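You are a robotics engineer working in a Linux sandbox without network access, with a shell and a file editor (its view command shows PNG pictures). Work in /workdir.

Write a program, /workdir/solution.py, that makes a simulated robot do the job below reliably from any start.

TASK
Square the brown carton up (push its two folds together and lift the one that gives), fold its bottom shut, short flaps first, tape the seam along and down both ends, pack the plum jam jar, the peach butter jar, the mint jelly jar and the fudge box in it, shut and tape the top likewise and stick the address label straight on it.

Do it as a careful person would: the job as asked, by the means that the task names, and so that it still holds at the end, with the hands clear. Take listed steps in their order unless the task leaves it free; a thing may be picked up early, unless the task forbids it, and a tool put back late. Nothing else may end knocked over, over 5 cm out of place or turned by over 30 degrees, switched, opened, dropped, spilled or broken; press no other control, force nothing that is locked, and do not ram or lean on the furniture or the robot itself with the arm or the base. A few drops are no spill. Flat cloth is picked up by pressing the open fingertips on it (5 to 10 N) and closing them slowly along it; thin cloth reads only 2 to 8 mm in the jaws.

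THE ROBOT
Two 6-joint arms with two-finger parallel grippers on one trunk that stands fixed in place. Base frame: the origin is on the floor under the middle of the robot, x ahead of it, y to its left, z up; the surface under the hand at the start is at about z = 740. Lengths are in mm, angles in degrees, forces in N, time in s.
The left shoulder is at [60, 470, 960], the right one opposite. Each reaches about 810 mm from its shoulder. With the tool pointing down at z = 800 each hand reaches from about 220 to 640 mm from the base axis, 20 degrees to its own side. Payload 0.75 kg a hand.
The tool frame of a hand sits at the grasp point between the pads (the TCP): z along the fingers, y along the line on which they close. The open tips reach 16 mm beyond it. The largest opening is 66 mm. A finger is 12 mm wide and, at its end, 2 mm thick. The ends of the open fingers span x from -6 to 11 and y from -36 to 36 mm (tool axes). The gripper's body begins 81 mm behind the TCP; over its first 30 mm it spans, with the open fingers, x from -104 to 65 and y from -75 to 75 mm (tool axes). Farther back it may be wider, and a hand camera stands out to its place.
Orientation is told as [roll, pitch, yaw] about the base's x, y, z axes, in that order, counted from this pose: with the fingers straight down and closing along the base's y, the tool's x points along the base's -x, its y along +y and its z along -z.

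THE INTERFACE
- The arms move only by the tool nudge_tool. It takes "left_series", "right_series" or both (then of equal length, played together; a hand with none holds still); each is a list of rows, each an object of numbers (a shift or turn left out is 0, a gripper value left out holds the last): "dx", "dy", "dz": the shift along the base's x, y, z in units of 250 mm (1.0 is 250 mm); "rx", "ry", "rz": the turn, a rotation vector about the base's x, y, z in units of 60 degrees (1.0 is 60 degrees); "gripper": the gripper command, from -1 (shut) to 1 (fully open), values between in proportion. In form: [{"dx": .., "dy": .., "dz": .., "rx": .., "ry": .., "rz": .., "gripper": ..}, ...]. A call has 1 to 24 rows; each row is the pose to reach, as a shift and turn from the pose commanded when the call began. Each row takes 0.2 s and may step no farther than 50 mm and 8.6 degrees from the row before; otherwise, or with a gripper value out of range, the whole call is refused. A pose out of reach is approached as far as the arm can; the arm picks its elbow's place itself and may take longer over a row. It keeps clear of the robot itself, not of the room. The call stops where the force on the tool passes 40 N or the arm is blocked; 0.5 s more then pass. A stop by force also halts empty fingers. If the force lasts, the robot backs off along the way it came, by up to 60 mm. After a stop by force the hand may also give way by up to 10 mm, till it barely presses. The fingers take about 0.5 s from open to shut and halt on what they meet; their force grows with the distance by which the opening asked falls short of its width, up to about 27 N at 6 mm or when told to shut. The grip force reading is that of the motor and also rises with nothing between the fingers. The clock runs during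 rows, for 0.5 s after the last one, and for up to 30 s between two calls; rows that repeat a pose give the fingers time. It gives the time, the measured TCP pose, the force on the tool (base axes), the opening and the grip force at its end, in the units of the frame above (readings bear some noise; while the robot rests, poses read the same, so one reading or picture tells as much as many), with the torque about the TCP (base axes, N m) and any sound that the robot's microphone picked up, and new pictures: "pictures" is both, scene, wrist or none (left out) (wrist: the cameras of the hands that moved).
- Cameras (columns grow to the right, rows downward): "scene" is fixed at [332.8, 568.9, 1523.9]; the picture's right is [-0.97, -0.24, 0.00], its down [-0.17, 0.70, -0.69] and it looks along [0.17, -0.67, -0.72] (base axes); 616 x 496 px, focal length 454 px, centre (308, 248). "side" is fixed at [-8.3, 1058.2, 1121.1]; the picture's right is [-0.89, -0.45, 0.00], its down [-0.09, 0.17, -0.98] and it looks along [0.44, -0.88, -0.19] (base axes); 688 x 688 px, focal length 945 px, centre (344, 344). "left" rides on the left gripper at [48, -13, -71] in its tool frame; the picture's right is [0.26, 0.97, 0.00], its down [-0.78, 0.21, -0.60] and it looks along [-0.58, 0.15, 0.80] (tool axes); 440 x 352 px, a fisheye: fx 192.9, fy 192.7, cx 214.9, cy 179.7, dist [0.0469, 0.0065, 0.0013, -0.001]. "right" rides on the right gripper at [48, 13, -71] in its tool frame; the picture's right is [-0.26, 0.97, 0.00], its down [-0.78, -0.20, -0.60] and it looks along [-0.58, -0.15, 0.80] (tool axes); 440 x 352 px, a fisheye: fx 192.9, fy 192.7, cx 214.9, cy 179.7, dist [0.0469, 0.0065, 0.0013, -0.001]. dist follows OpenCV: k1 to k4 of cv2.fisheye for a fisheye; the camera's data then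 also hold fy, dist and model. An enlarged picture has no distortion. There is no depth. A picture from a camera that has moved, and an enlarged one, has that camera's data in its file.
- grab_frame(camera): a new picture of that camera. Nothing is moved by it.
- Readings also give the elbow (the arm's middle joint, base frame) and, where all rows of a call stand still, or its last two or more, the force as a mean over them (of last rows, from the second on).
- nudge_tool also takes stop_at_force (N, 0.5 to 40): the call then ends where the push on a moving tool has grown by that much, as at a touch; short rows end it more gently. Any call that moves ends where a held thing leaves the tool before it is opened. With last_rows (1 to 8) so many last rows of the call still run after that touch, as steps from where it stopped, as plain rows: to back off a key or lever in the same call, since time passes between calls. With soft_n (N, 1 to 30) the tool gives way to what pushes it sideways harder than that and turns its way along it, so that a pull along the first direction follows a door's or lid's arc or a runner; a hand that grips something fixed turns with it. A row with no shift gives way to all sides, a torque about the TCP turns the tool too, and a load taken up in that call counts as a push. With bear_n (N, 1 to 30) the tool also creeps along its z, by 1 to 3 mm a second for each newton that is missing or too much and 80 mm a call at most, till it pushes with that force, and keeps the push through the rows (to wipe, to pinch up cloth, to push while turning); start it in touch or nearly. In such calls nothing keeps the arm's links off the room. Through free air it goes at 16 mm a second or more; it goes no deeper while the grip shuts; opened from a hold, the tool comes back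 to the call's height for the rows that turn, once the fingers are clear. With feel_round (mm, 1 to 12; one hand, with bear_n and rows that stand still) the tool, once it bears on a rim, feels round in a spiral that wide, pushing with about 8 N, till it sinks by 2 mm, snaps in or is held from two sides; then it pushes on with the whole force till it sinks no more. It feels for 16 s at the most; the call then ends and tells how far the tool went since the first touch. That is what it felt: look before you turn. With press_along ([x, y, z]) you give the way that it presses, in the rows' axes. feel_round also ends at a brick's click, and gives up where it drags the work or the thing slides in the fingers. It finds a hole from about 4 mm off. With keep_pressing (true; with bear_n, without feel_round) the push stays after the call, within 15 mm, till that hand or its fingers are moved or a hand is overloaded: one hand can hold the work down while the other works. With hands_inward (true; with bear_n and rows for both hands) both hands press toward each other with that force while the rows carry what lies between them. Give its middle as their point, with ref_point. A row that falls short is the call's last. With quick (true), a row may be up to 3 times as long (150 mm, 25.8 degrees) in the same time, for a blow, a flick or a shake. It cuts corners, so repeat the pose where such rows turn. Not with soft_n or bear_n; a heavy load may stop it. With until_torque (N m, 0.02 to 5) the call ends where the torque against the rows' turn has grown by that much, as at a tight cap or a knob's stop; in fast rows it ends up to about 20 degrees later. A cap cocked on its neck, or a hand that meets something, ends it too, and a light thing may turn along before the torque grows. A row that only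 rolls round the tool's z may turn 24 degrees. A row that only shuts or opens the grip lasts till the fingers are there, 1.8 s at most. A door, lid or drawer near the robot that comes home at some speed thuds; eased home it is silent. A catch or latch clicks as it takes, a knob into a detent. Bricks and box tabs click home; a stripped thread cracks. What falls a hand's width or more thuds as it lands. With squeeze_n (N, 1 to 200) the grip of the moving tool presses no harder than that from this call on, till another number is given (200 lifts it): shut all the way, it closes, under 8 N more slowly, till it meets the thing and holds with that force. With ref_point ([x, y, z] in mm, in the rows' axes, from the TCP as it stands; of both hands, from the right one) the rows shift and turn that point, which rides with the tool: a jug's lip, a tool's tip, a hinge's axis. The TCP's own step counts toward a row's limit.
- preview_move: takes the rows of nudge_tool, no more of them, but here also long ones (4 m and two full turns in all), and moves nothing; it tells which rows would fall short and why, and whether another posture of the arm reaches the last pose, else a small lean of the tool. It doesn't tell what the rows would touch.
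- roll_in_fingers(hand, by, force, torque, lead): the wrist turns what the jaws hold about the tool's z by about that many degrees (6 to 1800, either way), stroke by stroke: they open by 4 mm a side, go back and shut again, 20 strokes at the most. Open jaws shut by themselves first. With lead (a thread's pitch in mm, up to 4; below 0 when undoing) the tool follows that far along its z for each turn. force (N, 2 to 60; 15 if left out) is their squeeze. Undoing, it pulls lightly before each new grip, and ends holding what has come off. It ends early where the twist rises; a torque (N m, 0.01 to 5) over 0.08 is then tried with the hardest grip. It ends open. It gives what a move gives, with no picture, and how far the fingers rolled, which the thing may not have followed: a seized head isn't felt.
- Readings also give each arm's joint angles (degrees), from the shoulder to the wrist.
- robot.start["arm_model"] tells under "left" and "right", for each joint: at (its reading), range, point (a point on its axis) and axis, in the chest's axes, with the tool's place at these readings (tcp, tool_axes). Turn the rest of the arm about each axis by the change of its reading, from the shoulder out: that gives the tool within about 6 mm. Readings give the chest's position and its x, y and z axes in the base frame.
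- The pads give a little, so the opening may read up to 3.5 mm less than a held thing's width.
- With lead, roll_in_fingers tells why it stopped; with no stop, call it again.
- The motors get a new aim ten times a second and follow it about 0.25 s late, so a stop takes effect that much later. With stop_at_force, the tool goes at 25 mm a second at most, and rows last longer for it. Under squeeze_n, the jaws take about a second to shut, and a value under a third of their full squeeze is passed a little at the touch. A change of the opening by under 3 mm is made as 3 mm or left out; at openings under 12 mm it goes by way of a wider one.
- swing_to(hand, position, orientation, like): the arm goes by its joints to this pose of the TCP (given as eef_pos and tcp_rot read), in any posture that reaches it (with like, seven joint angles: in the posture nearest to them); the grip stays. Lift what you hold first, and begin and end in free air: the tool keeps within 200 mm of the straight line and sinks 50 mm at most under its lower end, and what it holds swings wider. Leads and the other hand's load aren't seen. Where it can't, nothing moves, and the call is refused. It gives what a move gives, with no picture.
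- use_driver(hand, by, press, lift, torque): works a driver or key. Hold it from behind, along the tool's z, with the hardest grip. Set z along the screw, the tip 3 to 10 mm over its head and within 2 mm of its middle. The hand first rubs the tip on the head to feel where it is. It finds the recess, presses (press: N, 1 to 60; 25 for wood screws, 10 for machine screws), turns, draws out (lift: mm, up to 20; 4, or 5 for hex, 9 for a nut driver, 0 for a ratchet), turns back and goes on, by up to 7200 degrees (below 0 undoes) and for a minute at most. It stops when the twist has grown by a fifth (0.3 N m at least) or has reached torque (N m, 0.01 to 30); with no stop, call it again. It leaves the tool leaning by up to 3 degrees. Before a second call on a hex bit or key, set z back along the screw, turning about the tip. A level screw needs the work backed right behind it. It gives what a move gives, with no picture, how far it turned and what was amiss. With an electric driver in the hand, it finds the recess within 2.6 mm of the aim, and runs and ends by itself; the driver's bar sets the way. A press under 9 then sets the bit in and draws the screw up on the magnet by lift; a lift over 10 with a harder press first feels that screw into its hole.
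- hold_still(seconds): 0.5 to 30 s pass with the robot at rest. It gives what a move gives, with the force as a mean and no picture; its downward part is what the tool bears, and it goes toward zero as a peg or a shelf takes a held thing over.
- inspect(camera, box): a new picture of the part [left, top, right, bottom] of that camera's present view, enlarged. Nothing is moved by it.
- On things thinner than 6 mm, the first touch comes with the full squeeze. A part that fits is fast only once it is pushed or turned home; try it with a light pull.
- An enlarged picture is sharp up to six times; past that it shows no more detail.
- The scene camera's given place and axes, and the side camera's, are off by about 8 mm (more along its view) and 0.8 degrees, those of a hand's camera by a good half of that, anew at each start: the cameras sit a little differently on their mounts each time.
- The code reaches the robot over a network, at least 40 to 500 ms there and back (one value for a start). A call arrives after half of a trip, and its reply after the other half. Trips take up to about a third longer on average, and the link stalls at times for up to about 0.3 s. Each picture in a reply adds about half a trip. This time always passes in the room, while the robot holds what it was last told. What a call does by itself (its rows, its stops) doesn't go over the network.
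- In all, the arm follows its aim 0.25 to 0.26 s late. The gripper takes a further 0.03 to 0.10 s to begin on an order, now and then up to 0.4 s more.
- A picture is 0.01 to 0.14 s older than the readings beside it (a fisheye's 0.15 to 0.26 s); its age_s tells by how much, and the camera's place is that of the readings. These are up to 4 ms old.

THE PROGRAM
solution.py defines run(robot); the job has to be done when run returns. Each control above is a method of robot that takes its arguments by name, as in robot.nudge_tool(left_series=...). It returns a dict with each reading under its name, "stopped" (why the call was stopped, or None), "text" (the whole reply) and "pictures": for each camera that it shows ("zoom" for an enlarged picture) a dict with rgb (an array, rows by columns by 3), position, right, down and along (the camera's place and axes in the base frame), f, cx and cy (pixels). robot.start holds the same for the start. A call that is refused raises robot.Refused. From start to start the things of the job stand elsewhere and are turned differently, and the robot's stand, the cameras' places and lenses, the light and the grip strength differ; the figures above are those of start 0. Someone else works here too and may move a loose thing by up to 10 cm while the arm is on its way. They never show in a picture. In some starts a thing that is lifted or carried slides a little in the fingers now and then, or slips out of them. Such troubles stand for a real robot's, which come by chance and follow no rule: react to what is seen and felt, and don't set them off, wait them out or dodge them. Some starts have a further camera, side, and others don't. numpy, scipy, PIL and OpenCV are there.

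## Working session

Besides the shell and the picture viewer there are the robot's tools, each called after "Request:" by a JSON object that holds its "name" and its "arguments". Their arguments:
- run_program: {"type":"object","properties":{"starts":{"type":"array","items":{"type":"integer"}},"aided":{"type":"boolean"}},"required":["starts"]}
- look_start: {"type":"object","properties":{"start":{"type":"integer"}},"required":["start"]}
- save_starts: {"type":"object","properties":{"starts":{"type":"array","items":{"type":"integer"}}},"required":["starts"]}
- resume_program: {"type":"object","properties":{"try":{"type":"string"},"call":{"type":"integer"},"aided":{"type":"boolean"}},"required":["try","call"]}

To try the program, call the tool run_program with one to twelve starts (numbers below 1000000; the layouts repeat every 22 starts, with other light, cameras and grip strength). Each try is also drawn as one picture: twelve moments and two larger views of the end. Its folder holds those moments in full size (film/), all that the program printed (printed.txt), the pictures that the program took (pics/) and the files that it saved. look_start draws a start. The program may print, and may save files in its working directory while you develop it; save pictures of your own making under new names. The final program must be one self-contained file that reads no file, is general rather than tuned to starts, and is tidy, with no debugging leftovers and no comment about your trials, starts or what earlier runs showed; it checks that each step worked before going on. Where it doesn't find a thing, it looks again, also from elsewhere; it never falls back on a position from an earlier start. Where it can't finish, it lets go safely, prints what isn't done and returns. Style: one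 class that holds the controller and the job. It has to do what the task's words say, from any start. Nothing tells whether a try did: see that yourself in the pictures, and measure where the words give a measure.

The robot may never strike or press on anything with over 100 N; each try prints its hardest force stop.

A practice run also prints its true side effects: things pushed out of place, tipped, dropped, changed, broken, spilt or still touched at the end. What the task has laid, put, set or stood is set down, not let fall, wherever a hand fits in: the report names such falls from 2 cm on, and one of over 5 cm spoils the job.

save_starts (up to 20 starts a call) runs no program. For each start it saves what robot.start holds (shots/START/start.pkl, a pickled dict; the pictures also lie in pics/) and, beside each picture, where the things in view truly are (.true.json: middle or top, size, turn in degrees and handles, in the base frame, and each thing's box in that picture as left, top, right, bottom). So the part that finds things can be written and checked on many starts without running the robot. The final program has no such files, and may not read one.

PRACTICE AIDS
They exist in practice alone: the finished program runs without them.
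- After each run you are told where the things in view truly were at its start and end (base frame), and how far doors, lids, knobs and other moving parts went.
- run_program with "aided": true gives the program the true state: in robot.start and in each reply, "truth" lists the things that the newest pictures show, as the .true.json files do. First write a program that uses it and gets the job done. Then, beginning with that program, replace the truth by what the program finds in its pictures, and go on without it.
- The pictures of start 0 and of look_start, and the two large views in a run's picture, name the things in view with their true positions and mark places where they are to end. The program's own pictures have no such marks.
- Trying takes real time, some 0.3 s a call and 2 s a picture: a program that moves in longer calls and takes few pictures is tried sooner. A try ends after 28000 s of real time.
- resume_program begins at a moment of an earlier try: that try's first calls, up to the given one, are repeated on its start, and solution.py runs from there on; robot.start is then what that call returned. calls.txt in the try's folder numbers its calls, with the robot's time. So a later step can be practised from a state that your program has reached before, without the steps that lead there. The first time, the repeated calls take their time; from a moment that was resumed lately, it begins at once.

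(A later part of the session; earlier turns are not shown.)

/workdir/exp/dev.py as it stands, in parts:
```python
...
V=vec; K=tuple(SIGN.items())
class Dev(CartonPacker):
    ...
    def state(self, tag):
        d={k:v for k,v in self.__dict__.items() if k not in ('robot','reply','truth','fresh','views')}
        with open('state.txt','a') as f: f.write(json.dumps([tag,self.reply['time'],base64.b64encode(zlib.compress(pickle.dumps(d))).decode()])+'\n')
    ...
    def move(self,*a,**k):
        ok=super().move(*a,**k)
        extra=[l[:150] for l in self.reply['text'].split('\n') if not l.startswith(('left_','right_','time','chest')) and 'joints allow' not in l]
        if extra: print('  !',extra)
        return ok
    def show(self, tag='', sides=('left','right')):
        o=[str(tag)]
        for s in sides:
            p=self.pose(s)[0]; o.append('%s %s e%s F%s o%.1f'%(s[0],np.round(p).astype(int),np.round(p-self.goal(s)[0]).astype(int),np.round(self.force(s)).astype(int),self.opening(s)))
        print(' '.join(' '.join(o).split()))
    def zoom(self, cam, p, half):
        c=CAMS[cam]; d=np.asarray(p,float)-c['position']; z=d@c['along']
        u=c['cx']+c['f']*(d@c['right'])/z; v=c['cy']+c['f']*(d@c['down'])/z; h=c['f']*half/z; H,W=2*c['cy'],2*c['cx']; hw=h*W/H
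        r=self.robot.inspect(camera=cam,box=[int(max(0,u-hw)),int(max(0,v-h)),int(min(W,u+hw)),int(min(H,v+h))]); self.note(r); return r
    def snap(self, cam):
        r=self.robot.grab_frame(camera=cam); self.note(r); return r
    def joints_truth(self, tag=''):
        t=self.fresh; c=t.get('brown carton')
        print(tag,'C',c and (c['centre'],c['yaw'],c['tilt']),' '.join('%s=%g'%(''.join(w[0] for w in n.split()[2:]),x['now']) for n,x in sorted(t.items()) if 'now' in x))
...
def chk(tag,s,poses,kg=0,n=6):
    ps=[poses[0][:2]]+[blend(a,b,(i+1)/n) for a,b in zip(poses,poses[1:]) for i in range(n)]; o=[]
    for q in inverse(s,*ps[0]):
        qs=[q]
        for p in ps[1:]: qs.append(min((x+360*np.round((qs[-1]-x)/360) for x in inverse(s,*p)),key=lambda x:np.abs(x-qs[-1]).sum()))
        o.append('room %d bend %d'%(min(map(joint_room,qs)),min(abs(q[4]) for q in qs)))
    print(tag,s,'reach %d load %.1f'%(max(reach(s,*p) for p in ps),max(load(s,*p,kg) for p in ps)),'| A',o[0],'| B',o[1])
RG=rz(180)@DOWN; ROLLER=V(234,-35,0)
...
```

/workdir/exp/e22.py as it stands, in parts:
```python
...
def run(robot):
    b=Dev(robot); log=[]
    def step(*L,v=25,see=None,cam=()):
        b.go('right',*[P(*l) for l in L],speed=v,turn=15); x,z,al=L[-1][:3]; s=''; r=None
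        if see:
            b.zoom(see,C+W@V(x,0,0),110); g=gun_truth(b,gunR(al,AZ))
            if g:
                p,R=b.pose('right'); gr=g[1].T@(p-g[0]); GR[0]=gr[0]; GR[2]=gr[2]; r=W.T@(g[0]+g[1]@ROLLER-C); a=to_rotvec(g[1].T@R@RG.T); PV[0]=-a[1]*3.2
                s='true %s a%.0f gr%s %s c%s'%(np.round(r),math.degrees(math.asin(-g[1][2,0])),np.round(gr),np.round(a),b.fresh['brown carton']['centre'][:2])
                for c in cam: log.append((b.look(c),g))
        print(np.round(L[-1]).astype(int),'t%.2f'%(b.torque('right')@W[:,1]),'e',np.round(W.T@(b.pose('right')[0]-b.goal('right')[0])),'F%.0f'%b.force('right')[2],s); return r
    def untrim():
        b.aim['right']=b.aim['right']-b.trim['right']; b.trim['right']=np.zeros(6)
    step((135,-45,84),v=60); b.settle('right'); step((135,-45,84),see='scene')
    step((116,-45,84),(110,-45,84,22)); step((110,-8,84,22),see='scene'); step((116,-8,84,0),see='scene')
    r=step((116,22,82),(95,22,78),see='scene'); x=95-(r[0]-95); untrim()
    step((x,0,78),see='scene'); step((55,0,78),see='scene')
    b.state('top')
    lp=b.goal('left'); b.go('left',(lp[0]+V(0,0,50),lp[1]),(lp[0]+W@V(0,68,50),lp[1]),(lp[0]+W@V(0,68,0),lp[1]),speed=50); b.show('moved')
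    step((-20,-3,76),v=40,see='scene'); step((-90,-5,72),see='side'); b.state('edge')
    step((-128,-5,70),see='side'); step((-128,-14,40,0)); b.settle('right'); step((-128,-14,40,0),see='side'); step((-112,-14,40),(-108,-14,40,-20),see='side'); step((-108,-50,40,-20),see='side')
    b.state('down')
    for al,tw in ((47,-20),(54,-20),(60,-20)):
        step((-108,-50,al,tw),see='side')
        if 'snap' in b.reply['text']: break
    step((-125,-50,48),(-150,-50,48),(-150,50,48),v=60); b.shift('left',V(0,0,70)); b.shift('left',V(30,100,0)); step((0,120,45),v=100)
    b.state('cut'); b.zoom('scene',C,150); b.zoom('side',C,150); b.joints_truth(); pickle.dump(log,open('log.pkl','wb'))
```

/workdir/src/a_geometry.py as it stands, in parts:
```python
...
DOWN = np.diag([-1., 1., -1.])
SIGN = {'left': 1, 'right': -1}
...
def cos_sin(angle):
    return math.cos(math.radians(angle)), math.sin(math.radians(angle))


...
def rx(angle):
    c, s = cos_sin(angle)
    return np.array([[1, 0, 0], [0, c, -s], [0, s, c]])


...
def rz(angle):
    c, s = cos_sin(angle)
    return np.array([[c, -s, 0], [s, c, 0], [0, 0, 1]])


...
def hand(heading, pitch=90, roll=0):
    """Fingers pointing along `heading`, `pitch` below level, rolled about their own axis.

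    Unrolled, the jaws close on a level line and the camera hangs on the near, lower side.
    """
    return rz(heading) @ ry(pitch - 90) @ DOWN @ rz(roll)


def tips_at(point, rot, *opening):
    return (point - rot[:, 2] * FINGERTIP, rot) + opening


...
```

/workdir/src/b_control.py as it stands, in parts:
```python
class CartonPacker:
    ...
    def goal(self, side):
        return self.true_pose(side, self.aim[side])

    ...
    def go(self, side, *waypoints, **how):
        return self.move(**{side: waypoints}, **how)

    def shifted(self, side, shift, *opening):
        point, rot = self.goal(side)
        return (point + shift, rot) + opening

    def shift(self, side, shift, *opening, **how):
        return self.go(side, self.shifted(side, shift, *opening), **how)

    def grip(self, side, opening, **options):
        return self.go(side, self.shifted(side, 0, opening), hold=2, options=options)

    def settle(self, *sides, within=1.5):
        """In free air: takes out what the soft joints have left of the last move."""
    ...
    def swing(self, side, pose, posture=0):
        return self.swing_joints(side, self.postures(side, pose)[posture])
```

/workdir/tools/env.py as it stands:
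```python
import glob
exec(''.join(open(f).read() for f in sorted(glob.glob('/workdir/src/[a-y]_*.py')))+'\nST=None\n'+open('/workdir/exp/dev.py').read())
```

View /workdir/view/a.jpg

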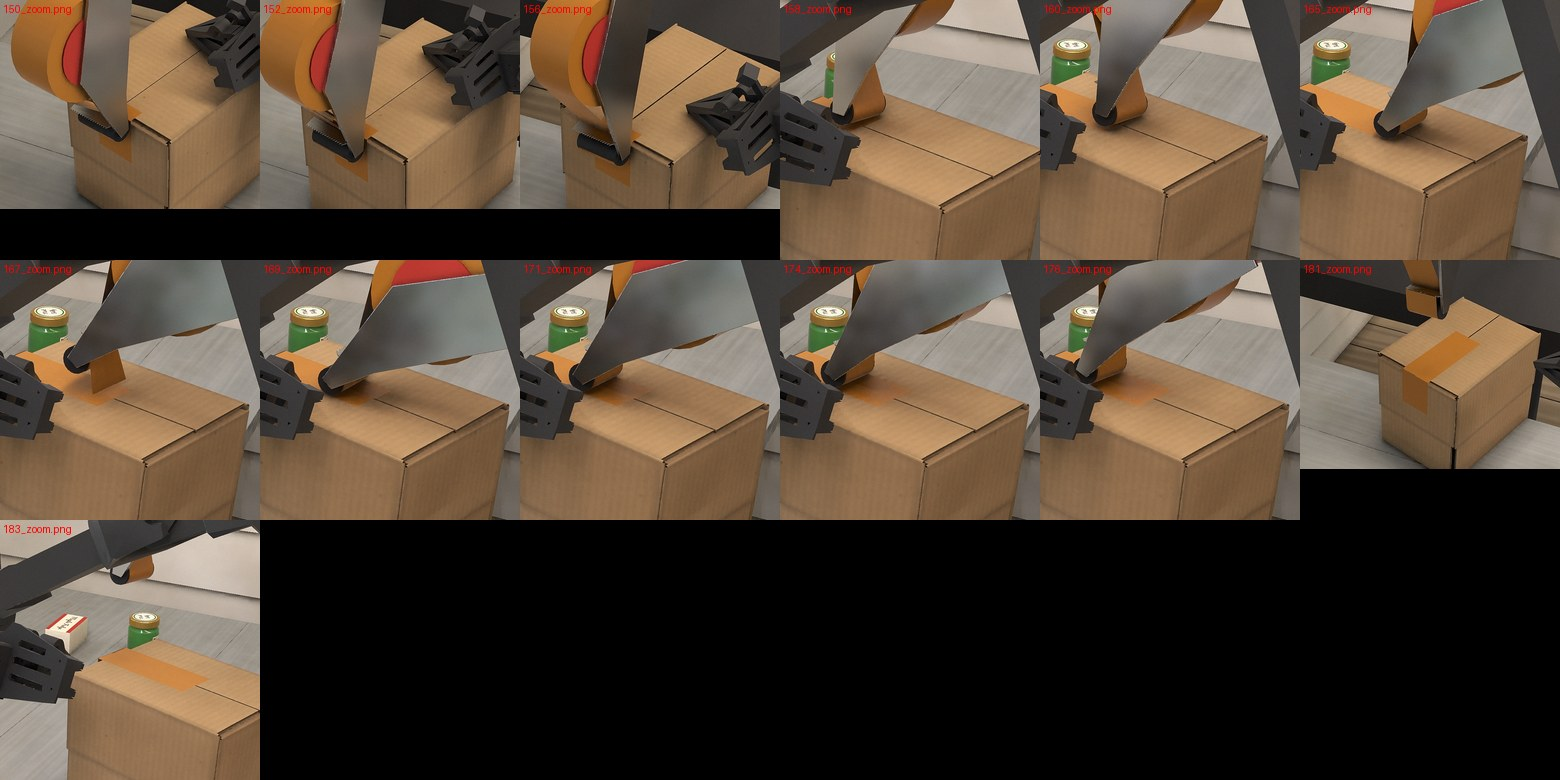

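```bash
cd /workdir && python3 - <<'E'
f='/workdir/exp/e22.py'; s=open(f).read()
s=s.replace("r=step((116,22,82),(95,22,78),see='scene'); x=95-(r[0]-95); untrim()","r=step((116,22,86),(97,22,90),see='scene'); x=97-(r[0]-97); untrim()")
s=s.replace("step((x,0,78),see='scene'); step((55,0,78),see='scene')","step((x,4,90),see='scene'); step((60,2,88),see='scene')")
s=s.replace("step((-20,-3,76),v=40,see='scene'); step((-90,-5,72),see='side')","step((-20,-2,86),v=40,see='scene'); step((-75,-4,84),see='side')")
s=s.replace("step((-128,-5,70),see='side'); step((-128,-14,40,0))","step((-100,-4,82),see='side'); step((-128,-2,78),see='side'); step((-128,-14,40,0))")
open(f,'w').write(s)
E
./mk exp/e22.py 2 44 ready
```

```text
resume /workdir/runs/044_start2 102
```

Request:
{"name": "resume_program", "arguments": {"try": "runs/044_start2", "call": 102, "aided": true}}

```text
start 2: the program ran to its end; ended at 217 s after 47 calls; force stops 0; side effects: parcel gun is still touched; picture: runs/052_start2/film.png
truly, at the start (base frame, mm): brown carton middle [465.0, 82.0, 742.0], turned -90.0 degrees; plum jam jar middle [665.0, 209.0, 773.0], turned -21.0 degrees; brown carton inside top [423.0, 82.0, 816.0], turned -90.0 degrees; peach butter jar middle [664.0, 446.0, 773.0], turned -117.0 degrees; mint jelly jar middle [583.0, -393.0, 773.0], turned -55.0 degrees; fudge box middle [712.0, -365.0, 760.0], turned 94.0 degrees; address label middle [415.0, 380.0, 815.0], turned -90.0 degrees; brown carton left bottom flap middle [384.0, 110.0, 748.0], turned to 0.0 degrees (shut 90.0, open 0.0); label feeder middle [441.0, 380.0, 777.0], turned -90.0 degrees; brown carton left wall middle [465.0, 110.0, 748.0], turned to 2.0 degrees (shut 90.0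, open 0.0); brown carton front bottom flap middle [380.0, 82.0, 742.0], turned to 0.0 degrees (shut 90.0, open 0.0); brown carton left top flap middle [546.0, 110.0, 748.0], turned to 0.0 degrees (shut 90.0, open 0.0); brown carton front top flap middle [550.0, 82.0, 742.0], turned to 0.0 degrees (shut 90.0, open 0.0); brown carton back bottom flap middle [380.0, -62.0, 751.0], turned to 0.0 degrees (shut 90.0, open 0.0); brown carton back wall middle [465.0, -62.0, 751.0], turned to 178.0 degrees (shut 90.0, open 0.0); brown carton right bottom flap middle [384.0, -90.0, 744.0], turned to -0.0 degrees (shut 90.0, open 0.0)
truly, at the end (base frame, mm): brown carton middle [247.0, 105.0, 854.0], turned -66.0 degrees; plum jam jar middle [665.0, 209.0, 773.0], turned -21.0 degrees; brown carton inside top [311.0, 135.0, 901.0], turned -66.0 degrees; peach butter jar middle [664.0, 446.0, 773.0], turned -117.0 degrees; mint jelly jar middle [583.0, -393.0, 773.0], turned -55.0 degrees; fudge box middle [712.0, -365.0, 760.0], turned 94.0 degrees; address label middle [415.0, 380.0, 815.0], turned -90.0 degrees; red tape gun middle [381.0, 6.0, 1159.0], turned -43.0 degrees; brown carton back bottom flap middle [345.0, 150.0, 909.0], turned to 90.5 degrees (shut 90.0, open 0.0); brown carton back wall middle [382.0, 165.0, 864.0], turned to 90.4 degrees (shut 90.0, open 0.0); brown carton right bottom flap middle [338.0, 76.0, 903.0], turned to 93.3 degrees (shut 90.0, open 0.0); brown carton left bottom flap middle [285.0, 194.0, 899.0], turned to 92.7 degrees (shut 90.0, open 0.0); brown carton front bottom flap middle [277.0, 120.0, 904.0], turned to 90.4 degrees (shut 90.0, open 0.0); brown carton right wall middle [356.0, 42.0, 862.0], turned to 89.6 degrees (shut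 90.0, open 0.0); brown carton back top flap middle [388.0, 165.0, 779.0], turned to 1.5 degrees (shut 90.0, open 0.0); brown carton left wall middle [273.0, 228.0, 856.0], turned to 89.6 degrees (shut 90.0, open 0.0)
truly, parts that move: brown carton left bottom flap turns from 90 (shut) to 0 (open) degrees: 0 at the start, 0 to 93.5 on the way, 92.7 at the end; brown carton left wall turns from 90 (shut) to 0 (open) degrees: 2 at the start, 2 to 89.8 on the way, 89.6 at the end; brown carton front bottom flap turns from 90 (shut) to 0 (open) degrees: 0 at the start, 0 to 90.6 on the way, 90.4 at the end; brown carton left top flap turns from 90 (shut) to 0 (open) degrees: 0 at the start, 0 to 0 on the way, 0 at the end; brown carton front top flap turns from 90 (shut) to 0 (open) degrees: 0 at the start, 0 to 0 on the way, 0 at the end; brown carton back bottom flap turns from 90 (shut) to 0 (open) degrees: 0 at the start, 0 to 90.5 on the way, 90.5 at the end; brown carton back wall turns from 90 (shut) to 0 (open) degrees: 178 at the start, 90.2 to 178 on the way, 90.4 at the end; brown carton right bottom flap turns from 90 (shut) to 0 (open) degrees: -0 at the start, -0 to 93.4 on the way, 93.3 at the end
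 -14.] F-2 
[135 -45  84] t0.12 e [ 1. -1.  0.] F-7 true [136.   1. -44.] a84 gr[ 46.  -4. -12.] [ 0. -1. -0.] c[423.0, -70.0]
  ! ['heard: rip']
[110 -45  84  22] t-1.11 e [11. -6.  4.] F-6 
  ! ['heard: rip']
[110  -8  84  22] t-0.82 e [11. -6.  0.] F-7 true [114.   2. -11.] a85 gr[ 44.  -4. -11.] [ -2.  -4. -16.] c[423.0, -70.0]
[116  -8  84   0] t0.16 e [ 1. -1. -1.] F-5 true [121.  -0. -13.] a82 gr[ 40.  -4. -12.] [ 0. -4. -1.] c[423.0, -70.0]
[97 22 90] t0.05 e [ 1. -1.  1.] F-4 true [98.  4. 23.] a85 gr[ 41.  -3. -11.] [-2. -5. -0.] c[423.0, -70.0]
  ! ['heard: rip']
[96  4 90] t-0.55 e [ 9. -4. -5.] F-2 true [115.  -6.  -7.] a85 gr[ 36.  -4. -12.] [-1. -4. -1.] c[423.0, -70.0]
  ! ['heard: rip']
[60  2 88] t-0.81 e [ 13.  -3. -20.] F-5 true [115.  -8. -17.] a75 gr[ 37.  -4. -12.] [ -1.  -5. -10.] c[423.0, -69.0]
moved l [415 76 920] e[ 6 -3 22] F[ 0 1 16] o0.0 r [ 527 -25 1094] e[ 3 1 -18] F[ 5 3 -4] o21.7
[-20  -2  86] t-0.99 e [ 14.  -3. -13.] F-5 true [ 46.  -1. -18.] a70 gr[ 33.  -3. -11.] [ -1.  -7. -12.] c[355.0, -44.0]
[-75  -4  84] t-1.00 e [ 15.  -2. -14.] F-6 true [  9. -15. -11.] a64 gr[ 32.  -3. -10.] [  0.  -4. -17.] c[316.0, -26.0]
[-100   -4   82] t-0.98 e [ 16.  -2. -15.] F-6 true [-13. -18.  -8.] a62 gr[ 31.  -4. -10.] [  1.  -1. -17.] c[292.0, -11.0]
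  ! ['heard: rip']
[-128   -2   78] t-0.20 e [ 1. -1.  3.] F1 true [-73.  -3.  12.] a63 gr[32. -4. -9.] [  2.  -1. -14.] c[271.0, 10.0]
[-128  -14   40    0] t-0.16 e [ 0. -0. -4.] F-0 
  ! ['heard: rip']
[-128  -14   40    0] t-0.25 e [-2. -1.  0.] F-2 true [-104.    5.   11.] a30 gr[30. -3. -7.] [  1.  -1. -10.] c[271.0, 11.0]
  ! ['heard: rip, snap']
[-108  -14   40  -20] t0.37 e [ 0. -1. -3.] F-6 true [-65.  -1.  29.] a22 gr[27. -3. -8.] [ 1. -2.  0.] c[271.0, 11.0]
  ! ['heard: rip']
[-108  -50   40  -20] t-0.45 e [-2. -1.  3.] F3 true [-64.  -2.  10.] a19 gr[28. -3. -8.] [ 1. -1. -0.] c[271.0, 11.0]
[-108  -50   47  -20] t-0.45 e [-4. -0.  5.] F-3 true [-55.   2.  11.] a25 gr[27. -3. -8.] [ 1. -1. -1.] c[271.0, 11.0]
[-108  -50   54  -20] t-0.53 e [-3. -1. 11.] F-1 true [-50.   4.   9.] a32 gr[27. -3. -8.] [ 1. -1. -0.] c[271.0, 11.0]
  ! ['heard: rip']
[-108  -50   60  -20] t-0.39 e [ 5. -1.  1.] F-4 true [-34. -14.  -2.] a37 gr[28. -4. -9.] [ 2.  2. -2.] c[271.0, 11.0]
  ! ['heard: snap']
[-150   50   48] t0.23 e [-1.  0. -9.] F-8 
[  0 120  45] t0.32 e [ 2.  0. -8.] F-4 
 C ([247.0, 105.0, 854.0], -66.0, 86) bbf=90.5 btf=1.5 bw=90.4 fbf=90.4 lbf=92.7 lw=89.6 rbf=93.3 rw=89.6
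```

```bash
cd /workdir && ./pv 52 7 240 5 99
```

```text
(no output)
```

View /workdir/view/a.jpg

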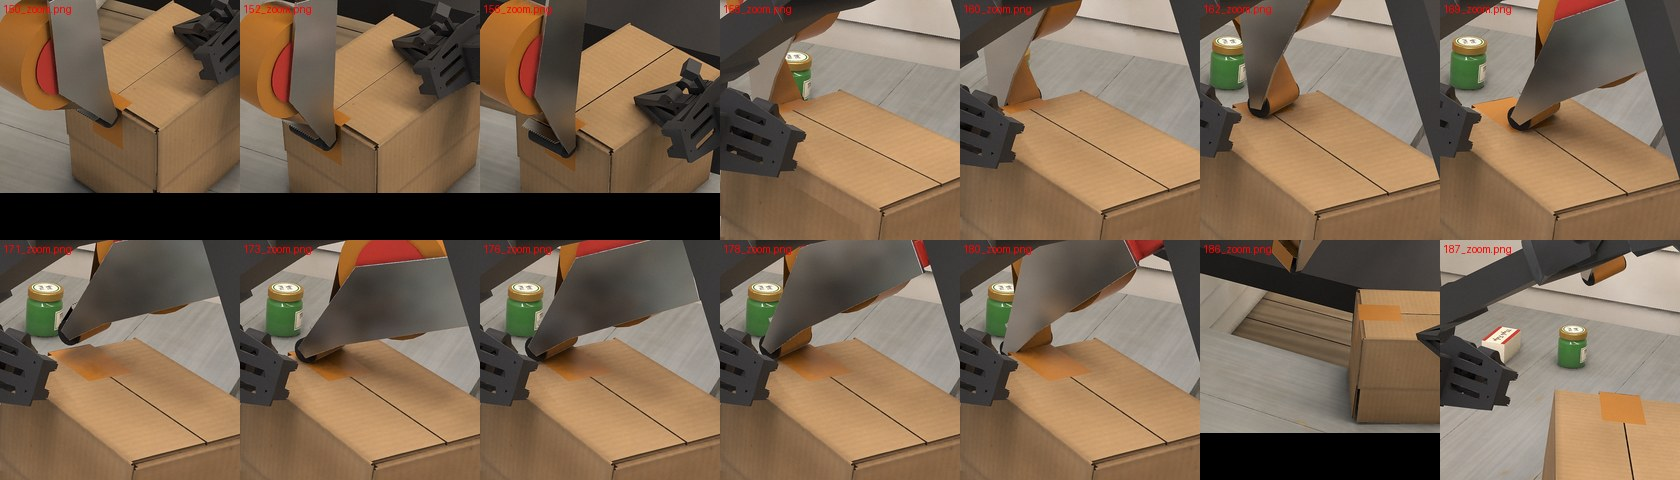

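```bash
cd /workdir && python3 - <<'E'
f='/workdir/exp/e22.py'; s=open(f).read()
s=s.replace("r=step((116,22,86),(97,22,90),see='scene'); x=97-(r[0]-97); untrim()","step((116,24,86),(90,24,88),see='scene'); b.state('hop')")
s=s.replace("step((x,4,90),see='scene'); step((60,2,88),see='scene')","step((82,4,88),see='scene'); step((72,-6,88),see='scene'); untrim(); r=step((55,2,88),see='scene')\n    if r[2]<8: return")
s=s.replace("    step((135,-45,84),v=60); b.settle('right'); step((135,-45,84),see='scene')","    step((135,-45,84),v=60); b.settle('right')")
open(f,'w').write(s)
E
./mk exp/e22.py 2 44 ready
```

```text
resume /workdir/runs/044_start2 102
```

Request:
{"name": "resume_program", "arguments": {"try": "runs/044_start2", "call": 102, "aided": true}}

```text
start 2: the program ran to its end; ended at 214 s after 45 calls; force stops 0; side effects: parcel gun is still touched; picture: runs/053_start2/film.png
truly, at the start (base frame, mm): brown carton middle [465.0, 82.0, 742.0], turned -90.0 degrees; plum jam jar middle [665.0, 209.0, 773.0], turned -21.0 degrees; brown carton inside top [423.0, 82.0, 816.0], turned -90.0 degrees; peach butter jar middle [664.0, 446.0, 773.0], turned -117.0 degrees; mint jelly jar middle [583.0, -393.0, 773.0], turned -55.0 degrees; fudge box middle [712.0, -365.0, 760.0], turned 94.0 degrees; address label middle [415.0, 380.0, 815.0], turned -90.0 degrees; brown carton left bottom flap middle [384.0, 110.0, 748.0], turned to 0.0 degrees (shut 90.0, open 0.0); label feeder middle [441.0, 380.0, 777.0], turned -90.0 degrees; brown carton left wall middle [465.0, 110.0, 748.0], turned to 2.0 degrees (shut 90.0, open 0.0); brown carton front bottom flap middle [380.0, 82.0, 742.0], turned to 0.0 degrees (shut 90.0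, open 0.0); brown carton left top flap middle [546.0, 110.0, 748.0], turned to 0.0 degrees (shut 90.0, open 0.0); brown carton front top flap middle [550.0, 82.0, 742.0], turned to 0.0 degrees (shut 90.0, open 0.0); brown carton back bottom flap middle [380.0, -62.0, 751.0], turned to 0.0 degrees (shut 90.0, open 0.0); brown carton back wall middle [465.0, -62.0, 751.0], turned to 178.0 degrees (shut 90.0, open 0.0); brown carton right bottom flap middle [384.0, -90.0, 744.0], turned to -0.0 degrees (shut 90.0, open 0.0)
truly, at the end (base frame, mm): brown carton middle [424.0, -68.0, 861.0], turned -17.0 degrees; plum jam jar middle [665.0, 209.0, 773.0], turned -21.0 degrees; brown carton inside top [446.0, 3.0, 904.0], turned -17.0 degrees; peach butter jar middle [664.0, 446.0, 773.0], turned -117.0 degrees; mint jelly jar middle [583.0, -393.0, 773.0], turned -55.0 degrees; fudge box middle [712.0, -365.0, 760.0], turned 94.0 degrees; address label middle [415.0, 380.0, 815.0], turned -90.0 degrees; red tape gun middle [373.0, 14.0, 1153.0], turned -11.0 degrees; brown carton back wall middle [468.0, 74.0, 861.0], turned to 90.2 degrees (shut 90.0, open 0.0); brown carton back bottom flap middle [457.0, 39.0, 910.0], turned to 89.6 degrees (shut 90.0, open 0.0); brown carton left bottom flap middle [384.0, 22.0, 904.0], turned to 92.9 degrees (shut 90.0, open 0.0); brown carton left wall middle [348.0, 33.0, 861.0], turned to 89.8 degrees (shut 90.0, open 0.0); brown carton right bottom flap middle [508.0, -16.0, 904.0], turned to 93.3 degrees (shut 90.0, open 0.0); brown carton front bottom flap middle [435.0, -32.0, 909.0], turned to 90.5 degrees (shut 90.0, open 0.0); brown carton back top flap middle [467.0, 73.0, 776.0], turned to 1.6 degrees (shut 90.0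, open 0.0); brown carton right wall middle [543.0, -26.0, 861.0], turned to 89.8 degrees (shut 90.0, open 0.0)
truly, parts that move: brown carton left bottom flap turns from 90 (shut) to 0 (open) degrees: 0 at the start, 0 to 93.5 on the way, 92.9 at the end; brown carton left wall turns from 90 (shut) to 0 (open) degrees: 2 at the start, 2 to 89.8 on the way, 89.8 at the end; brown carton front bottom flap turns from 90 (shut) to 0 (open) degrees: 0 at the start, 0 to 90.6 on the way, 90.5 at the end; brown carton left top flap turns from 90 (shut) to 0 (open) degrees: 0 at the start, 0 to 0 on the way, 0 at the end; brown carton front top flap turns from 90 (shut) to 0 (open) degrees: 0 at the start, 0 to 0 on the way, 0 at the end; brown carton back bottom flap turns from 90 (shut) to 0 (open) degrees: 0 at the start, 0 to 89.6 on the way, 89.6 at the end; brown carton back wall turns from 90 (shut) to 0 (open) degrees: 178 at the start, 90.2 to 178 on the way, 90.2 at the end; brown carton right bottom flap turns from 90 (shut) to 0 (open) degrees: -0 at the start, -0 to 93.3 on the way, 93.3 at the end
[135 -45  84] t0.08 e [  0.   1. -13.] F-2 
  ! ['heard: rip']
[110 -45  84  22] t-1.05 e [10. -6.  7.] F-5 
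  ! ['heard: rip']
[110  -8  84  22] t-0.91 e [10. -5.  4.] F-7 true [113.   4.  -8.] a85 gr[ 42.  -3. -12.] [  2.  -3. -16.] c[423.0, -70.0]
[116  -8  84   0] t0.15 e [ 1. -1.  4.] F-5 true [120.   4.  -8.] a82 gr[ 40.  -3. -12.] [ 0. -4. -1.] c[423.0, -70.0]
[90 24 88] t0.06 e [ 0. -0.  5.] F-5 true [93.  5. 28.] a84 gr[ 39.  -4. -12.] [-1. -5. -1.] c[423.0, -70.0]
[82  4 88] t0.07 e [-0. -1. 11.] F-3 true [86.  1. 14.] a84 gr[ 40.  -4. -12.] [-0. -4. -1.] c[423.0, -70.0]
  ! ['heard: rip']
[72 -6 88] t0.04 e [ 1. -3. 21.] F1 true [80.  5. 13.] a83 gr[ 40.  -4. -12.] [-1. -4. -1.] c[423.0, -70.0]
  ! ['heard: rip']
[55  2 88] t0.07 e [ 2. -2. 12.] F6 true [59.  7. 14.] a84 gr[ 40.  -5. -11.] [-3. -5. -1.] c[423.0, -70.0]
moved l [415 75 921] e[ 6 -4 22] F[ 0 0 16] o0.0 r [ 520 -25 1121] e[ 0 -2 12] F[5 2 5] o21.7
  ! ['heard: rip, rip']
[-20  -2  86] t0.07 e [ 1. -3. 17.] F6 true [-17.   4.  14.] a82 gr[ 40.  -3. -10.] [ 0. -4. -1.] c[423.0, -70.0]
  ! ['heard: rip, rip']
[-75  -4  84] t-0.03 e [ 1. -3. 18.] F6 true [-69.   5.  14.] a81 gr[39. -4. -9.] [-1. -4. -1.] c[423.0, -70.0]
  ! ['heard: rip']
[-100   -4   82] t-0.01 e [ 2. -3. 18.] F5 true [-94.   5.  14.] a79 gr[39. -4. -9.] [-2. -4. -1.] c[423.0, -70.0]
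[-128   -2   78] t0.13 e [ 1.  0. -8.] F-5 true [-129.   -2.  -10.] a78 gr[39. -4. -9.] [-1. -4.  0.] c[423.0, -69.0]
[-128  -14   40    0] t0.30 e [ 1.  0. -8.] F-2 
[-128  -14   40    0] t0.33 e [-0. -0. -0.] F-7 true [-126.    1.  -17.] a40 gr[37. -3. -7.] [-1. -3. -0.] c[423.0, -69.0]
  ! ['heard: rip']
[-108  -14   40  -20] t1.26 e [-10.  -1.  -0.] F-6 true [-118.   -1.  -18.] a41 gr[33. -4. -8.] [-4. -2. 17.] c[423.0, -69.0]
  ! ['heard: rip']
[-108  -50   40  -20] t0.99 e [-10.  -1.   3.] F-2 true [-117.    6.  -47.] a40 gr[33. -3. -8.] [-3. -2. 17.] c[424.0, -69.0]
[-108  -50   47  -20] t1.03 e [-10.   1.  -0.] F-7 true [-117.    8.  -48.] a46 gr[34. -4. -8.] [-3. -2. 17.] c[424.0, -69.0]
  ! ['heard: snap']
[-108  -50   54  -20] t1.03 e [-13.   0.   2.] F-6 true [-118.   11.  -47.] a53 gr[34. -4. -8.] [-4. -3. 17.] c[424.0, -68.0]
[-150   50   48] t0.23 e [-3. -0.  0.] F-8 
[  0 120  45] t0.24 e [-2. -1.  1.] F-5 
 C ([424.0, -68.0, 861.0], -17.0, 90) bbf=89.6 btf=1.6 bw=90.2 fbf=90.5 lbf=92.9 lw=89.8 rbf=93.3 rw=89.8
```

```bash
cd /workdir && ./pv 53 7 240 3 99
```

```text
(no output)
```

View /workdir/view/a.jpg

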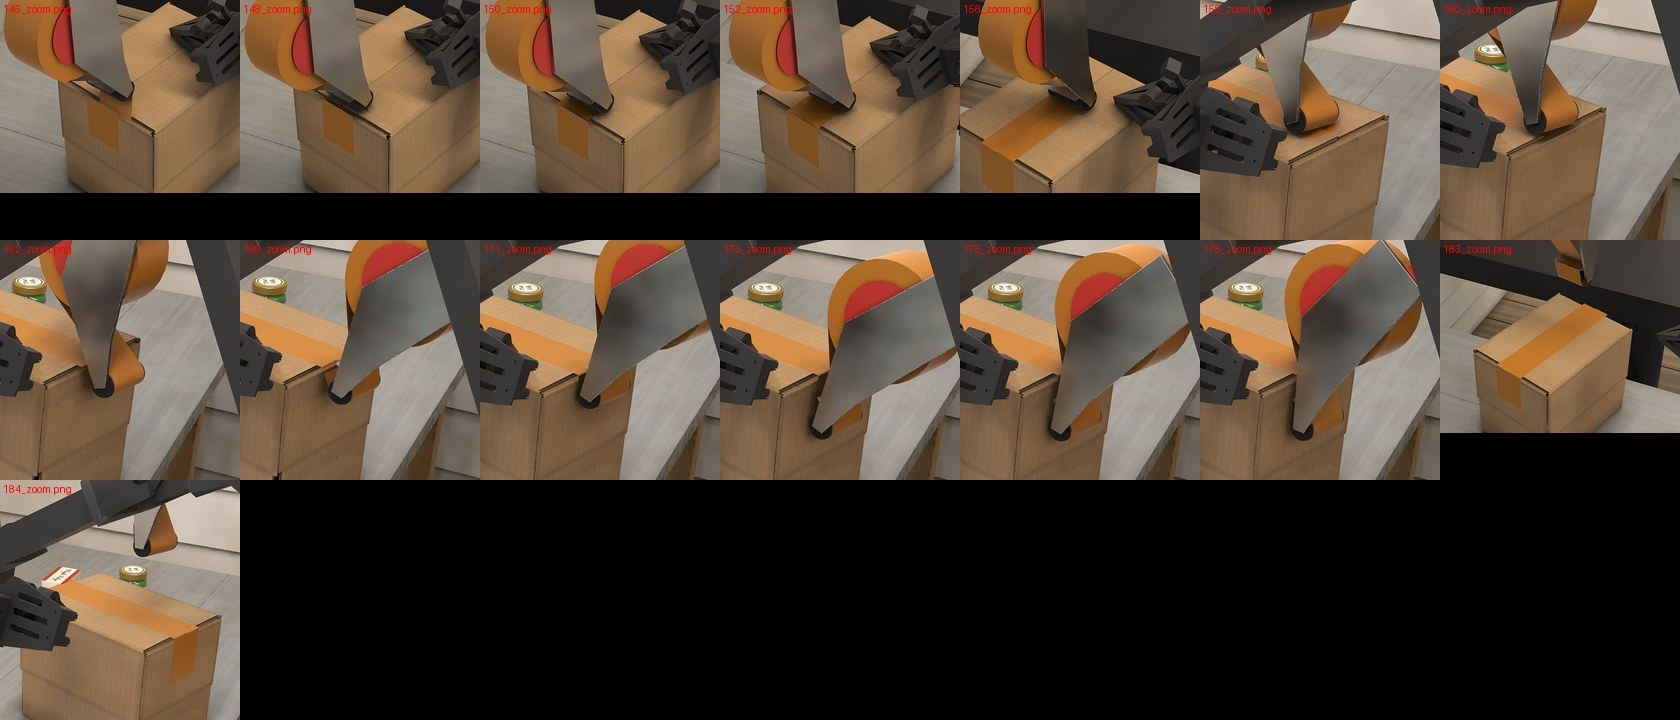

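```bash
cd /workdir && cat > exp/e23.py <<'E'
C=V(445.5,3,911); AZ=-17; W=rz(AZ); GR=V(34,0,-8)
H=V(397,-290,769); G=rz(6)
def roll(r,up=0,yaw=0):
    c,n=cos_sin(r); M=rz(yaw)@G@rx(r); return H+V(0,0,29*c+48*n-29+up)+M@GR,M@RG
def flip(k,c,az,a,tilt,y=76,r0=0,d=1):
    return tips_at(c+rz(az)@V(0,k*y,0),hand(az-k*90,tilt,r0+k*d*a))
def way(k,r0,d,sq=66):
    c0=C-V(0,0,65); c1=V(430,0,808); hi=V(435,0,935)
    return [flip(k,c0,AZ,0,20,110,r0,d),flip(k,c0,AZ,0,20,sq,r0,d),flip(k,hi,AZ,0,10,sq,r0,d)]+[flip(k,hi,AZ-a/30,a,10*abs(cos_sin(a)[0])**3,sq,r0,d) for a in range(15,181,15)]+[flip(k,c1+V(0,0,15),-23,180,25,sq,r0,d),flip(k,c1-V(0,0,4),-23,180,25,sq,r0,d)]
def run(robot):
    b=Dev(robot); b.swing('left',(V(380,330,1080),DOWN))
    b.go('right',roll(90,300,-25),roll(90,200,-25),roll(75,90,-10),roll(55,30),turn=20); b.settle('right'); b.go('right',*[roll(r) for r in (40,30,20,10)],turn=20,speed=40); b.show()
    b.grip('right',60); b.shift('right',-130*b.goal('right')[1][:,2]); b.snap('scene'); print(b.fresh['red tape gun']); b.state('back')
    ws={s:way(k,R0S[s],D) for s,k in K}
    for s,k in K:
        p,R=ws[s][0]; b.swing(s,(p+V(0,0,80),R)); b.go(s,(p,R,66)); b.settle(s)
    def mv(i,j,**k): b.move(**{s:ws[s][i:j] for s in SIGN},**k); b.show(j); b.zoom('scene',V(440,0,870),220); b.joints_truth()
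    mv(1,2,speed=30); mv(2,3,speed=60); mv(3,9); mv(9,15); mv(15,17,speed=50)
    b.move(**{s:[b.shifted(s,rz(-23)@V(0,k*60,0)),b.shifted(s,rz(-23)@V(0,k*90,120))] for s,k in K}); b.zoom('scene',V(440,0,870),220); b.joints_truth(); b.state('up')
E
python3 - <<'E'
exec(open('/workdir/tools/env.py').read()+open('/workdir/exp/e23.py').read())
for s,k in K:
    for r0 in (0,180):
        for d in (1,-1): chk('r0 %d d %d'%(r0,d),s,way(k,r0,d),n=2)
print(way(1,0,1)[8][1][:,0],way(-1,0,1)[8][1][:,0])
E
```

```text
r0 0 d 1 left reach 529 load 9.8 | A room -128 bend 72 | B room 13 bend 72
r0 0 d -1 left reach 529 load 9.8 | A room 13 bend 72 | B room -67 bend 72
r0 180 d 1 left reach 529 load 9.8 | A room 13 bend 72 | B room -128 bend 72
r0 180 d -1 left reach 529 load 9.8 | A room -67 bend 72 | B room 13 bend 72
r0 0 d 1 right reach 377 load 7.8 | A room -169 bend 41 | B room 10 bend 41
r0 0 d -1 right reach 377 load 7.8 | A room 18 bend 41 | B room -26 bend 41
r0 180 d 1 right reach 377 load 7.8 | A room 10 bend 41 | B room -169 bend 41
r0 180 d -1 right reach 377 load 7.8 | A room -26 bend 41 | B room 18 bend 41
[ 0.9 -0.3 -0. ] [ 0.9 -0.3 -0. ]
```

```bash
cd /workdir && sed -i 's/way(k,R0S\[s\],D)/way(k,0,-1)/' exp/e23.py && ./mk exp/e23.py 2 53 cut
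```

```text
resume /workdir/runs/053_start2 145
```

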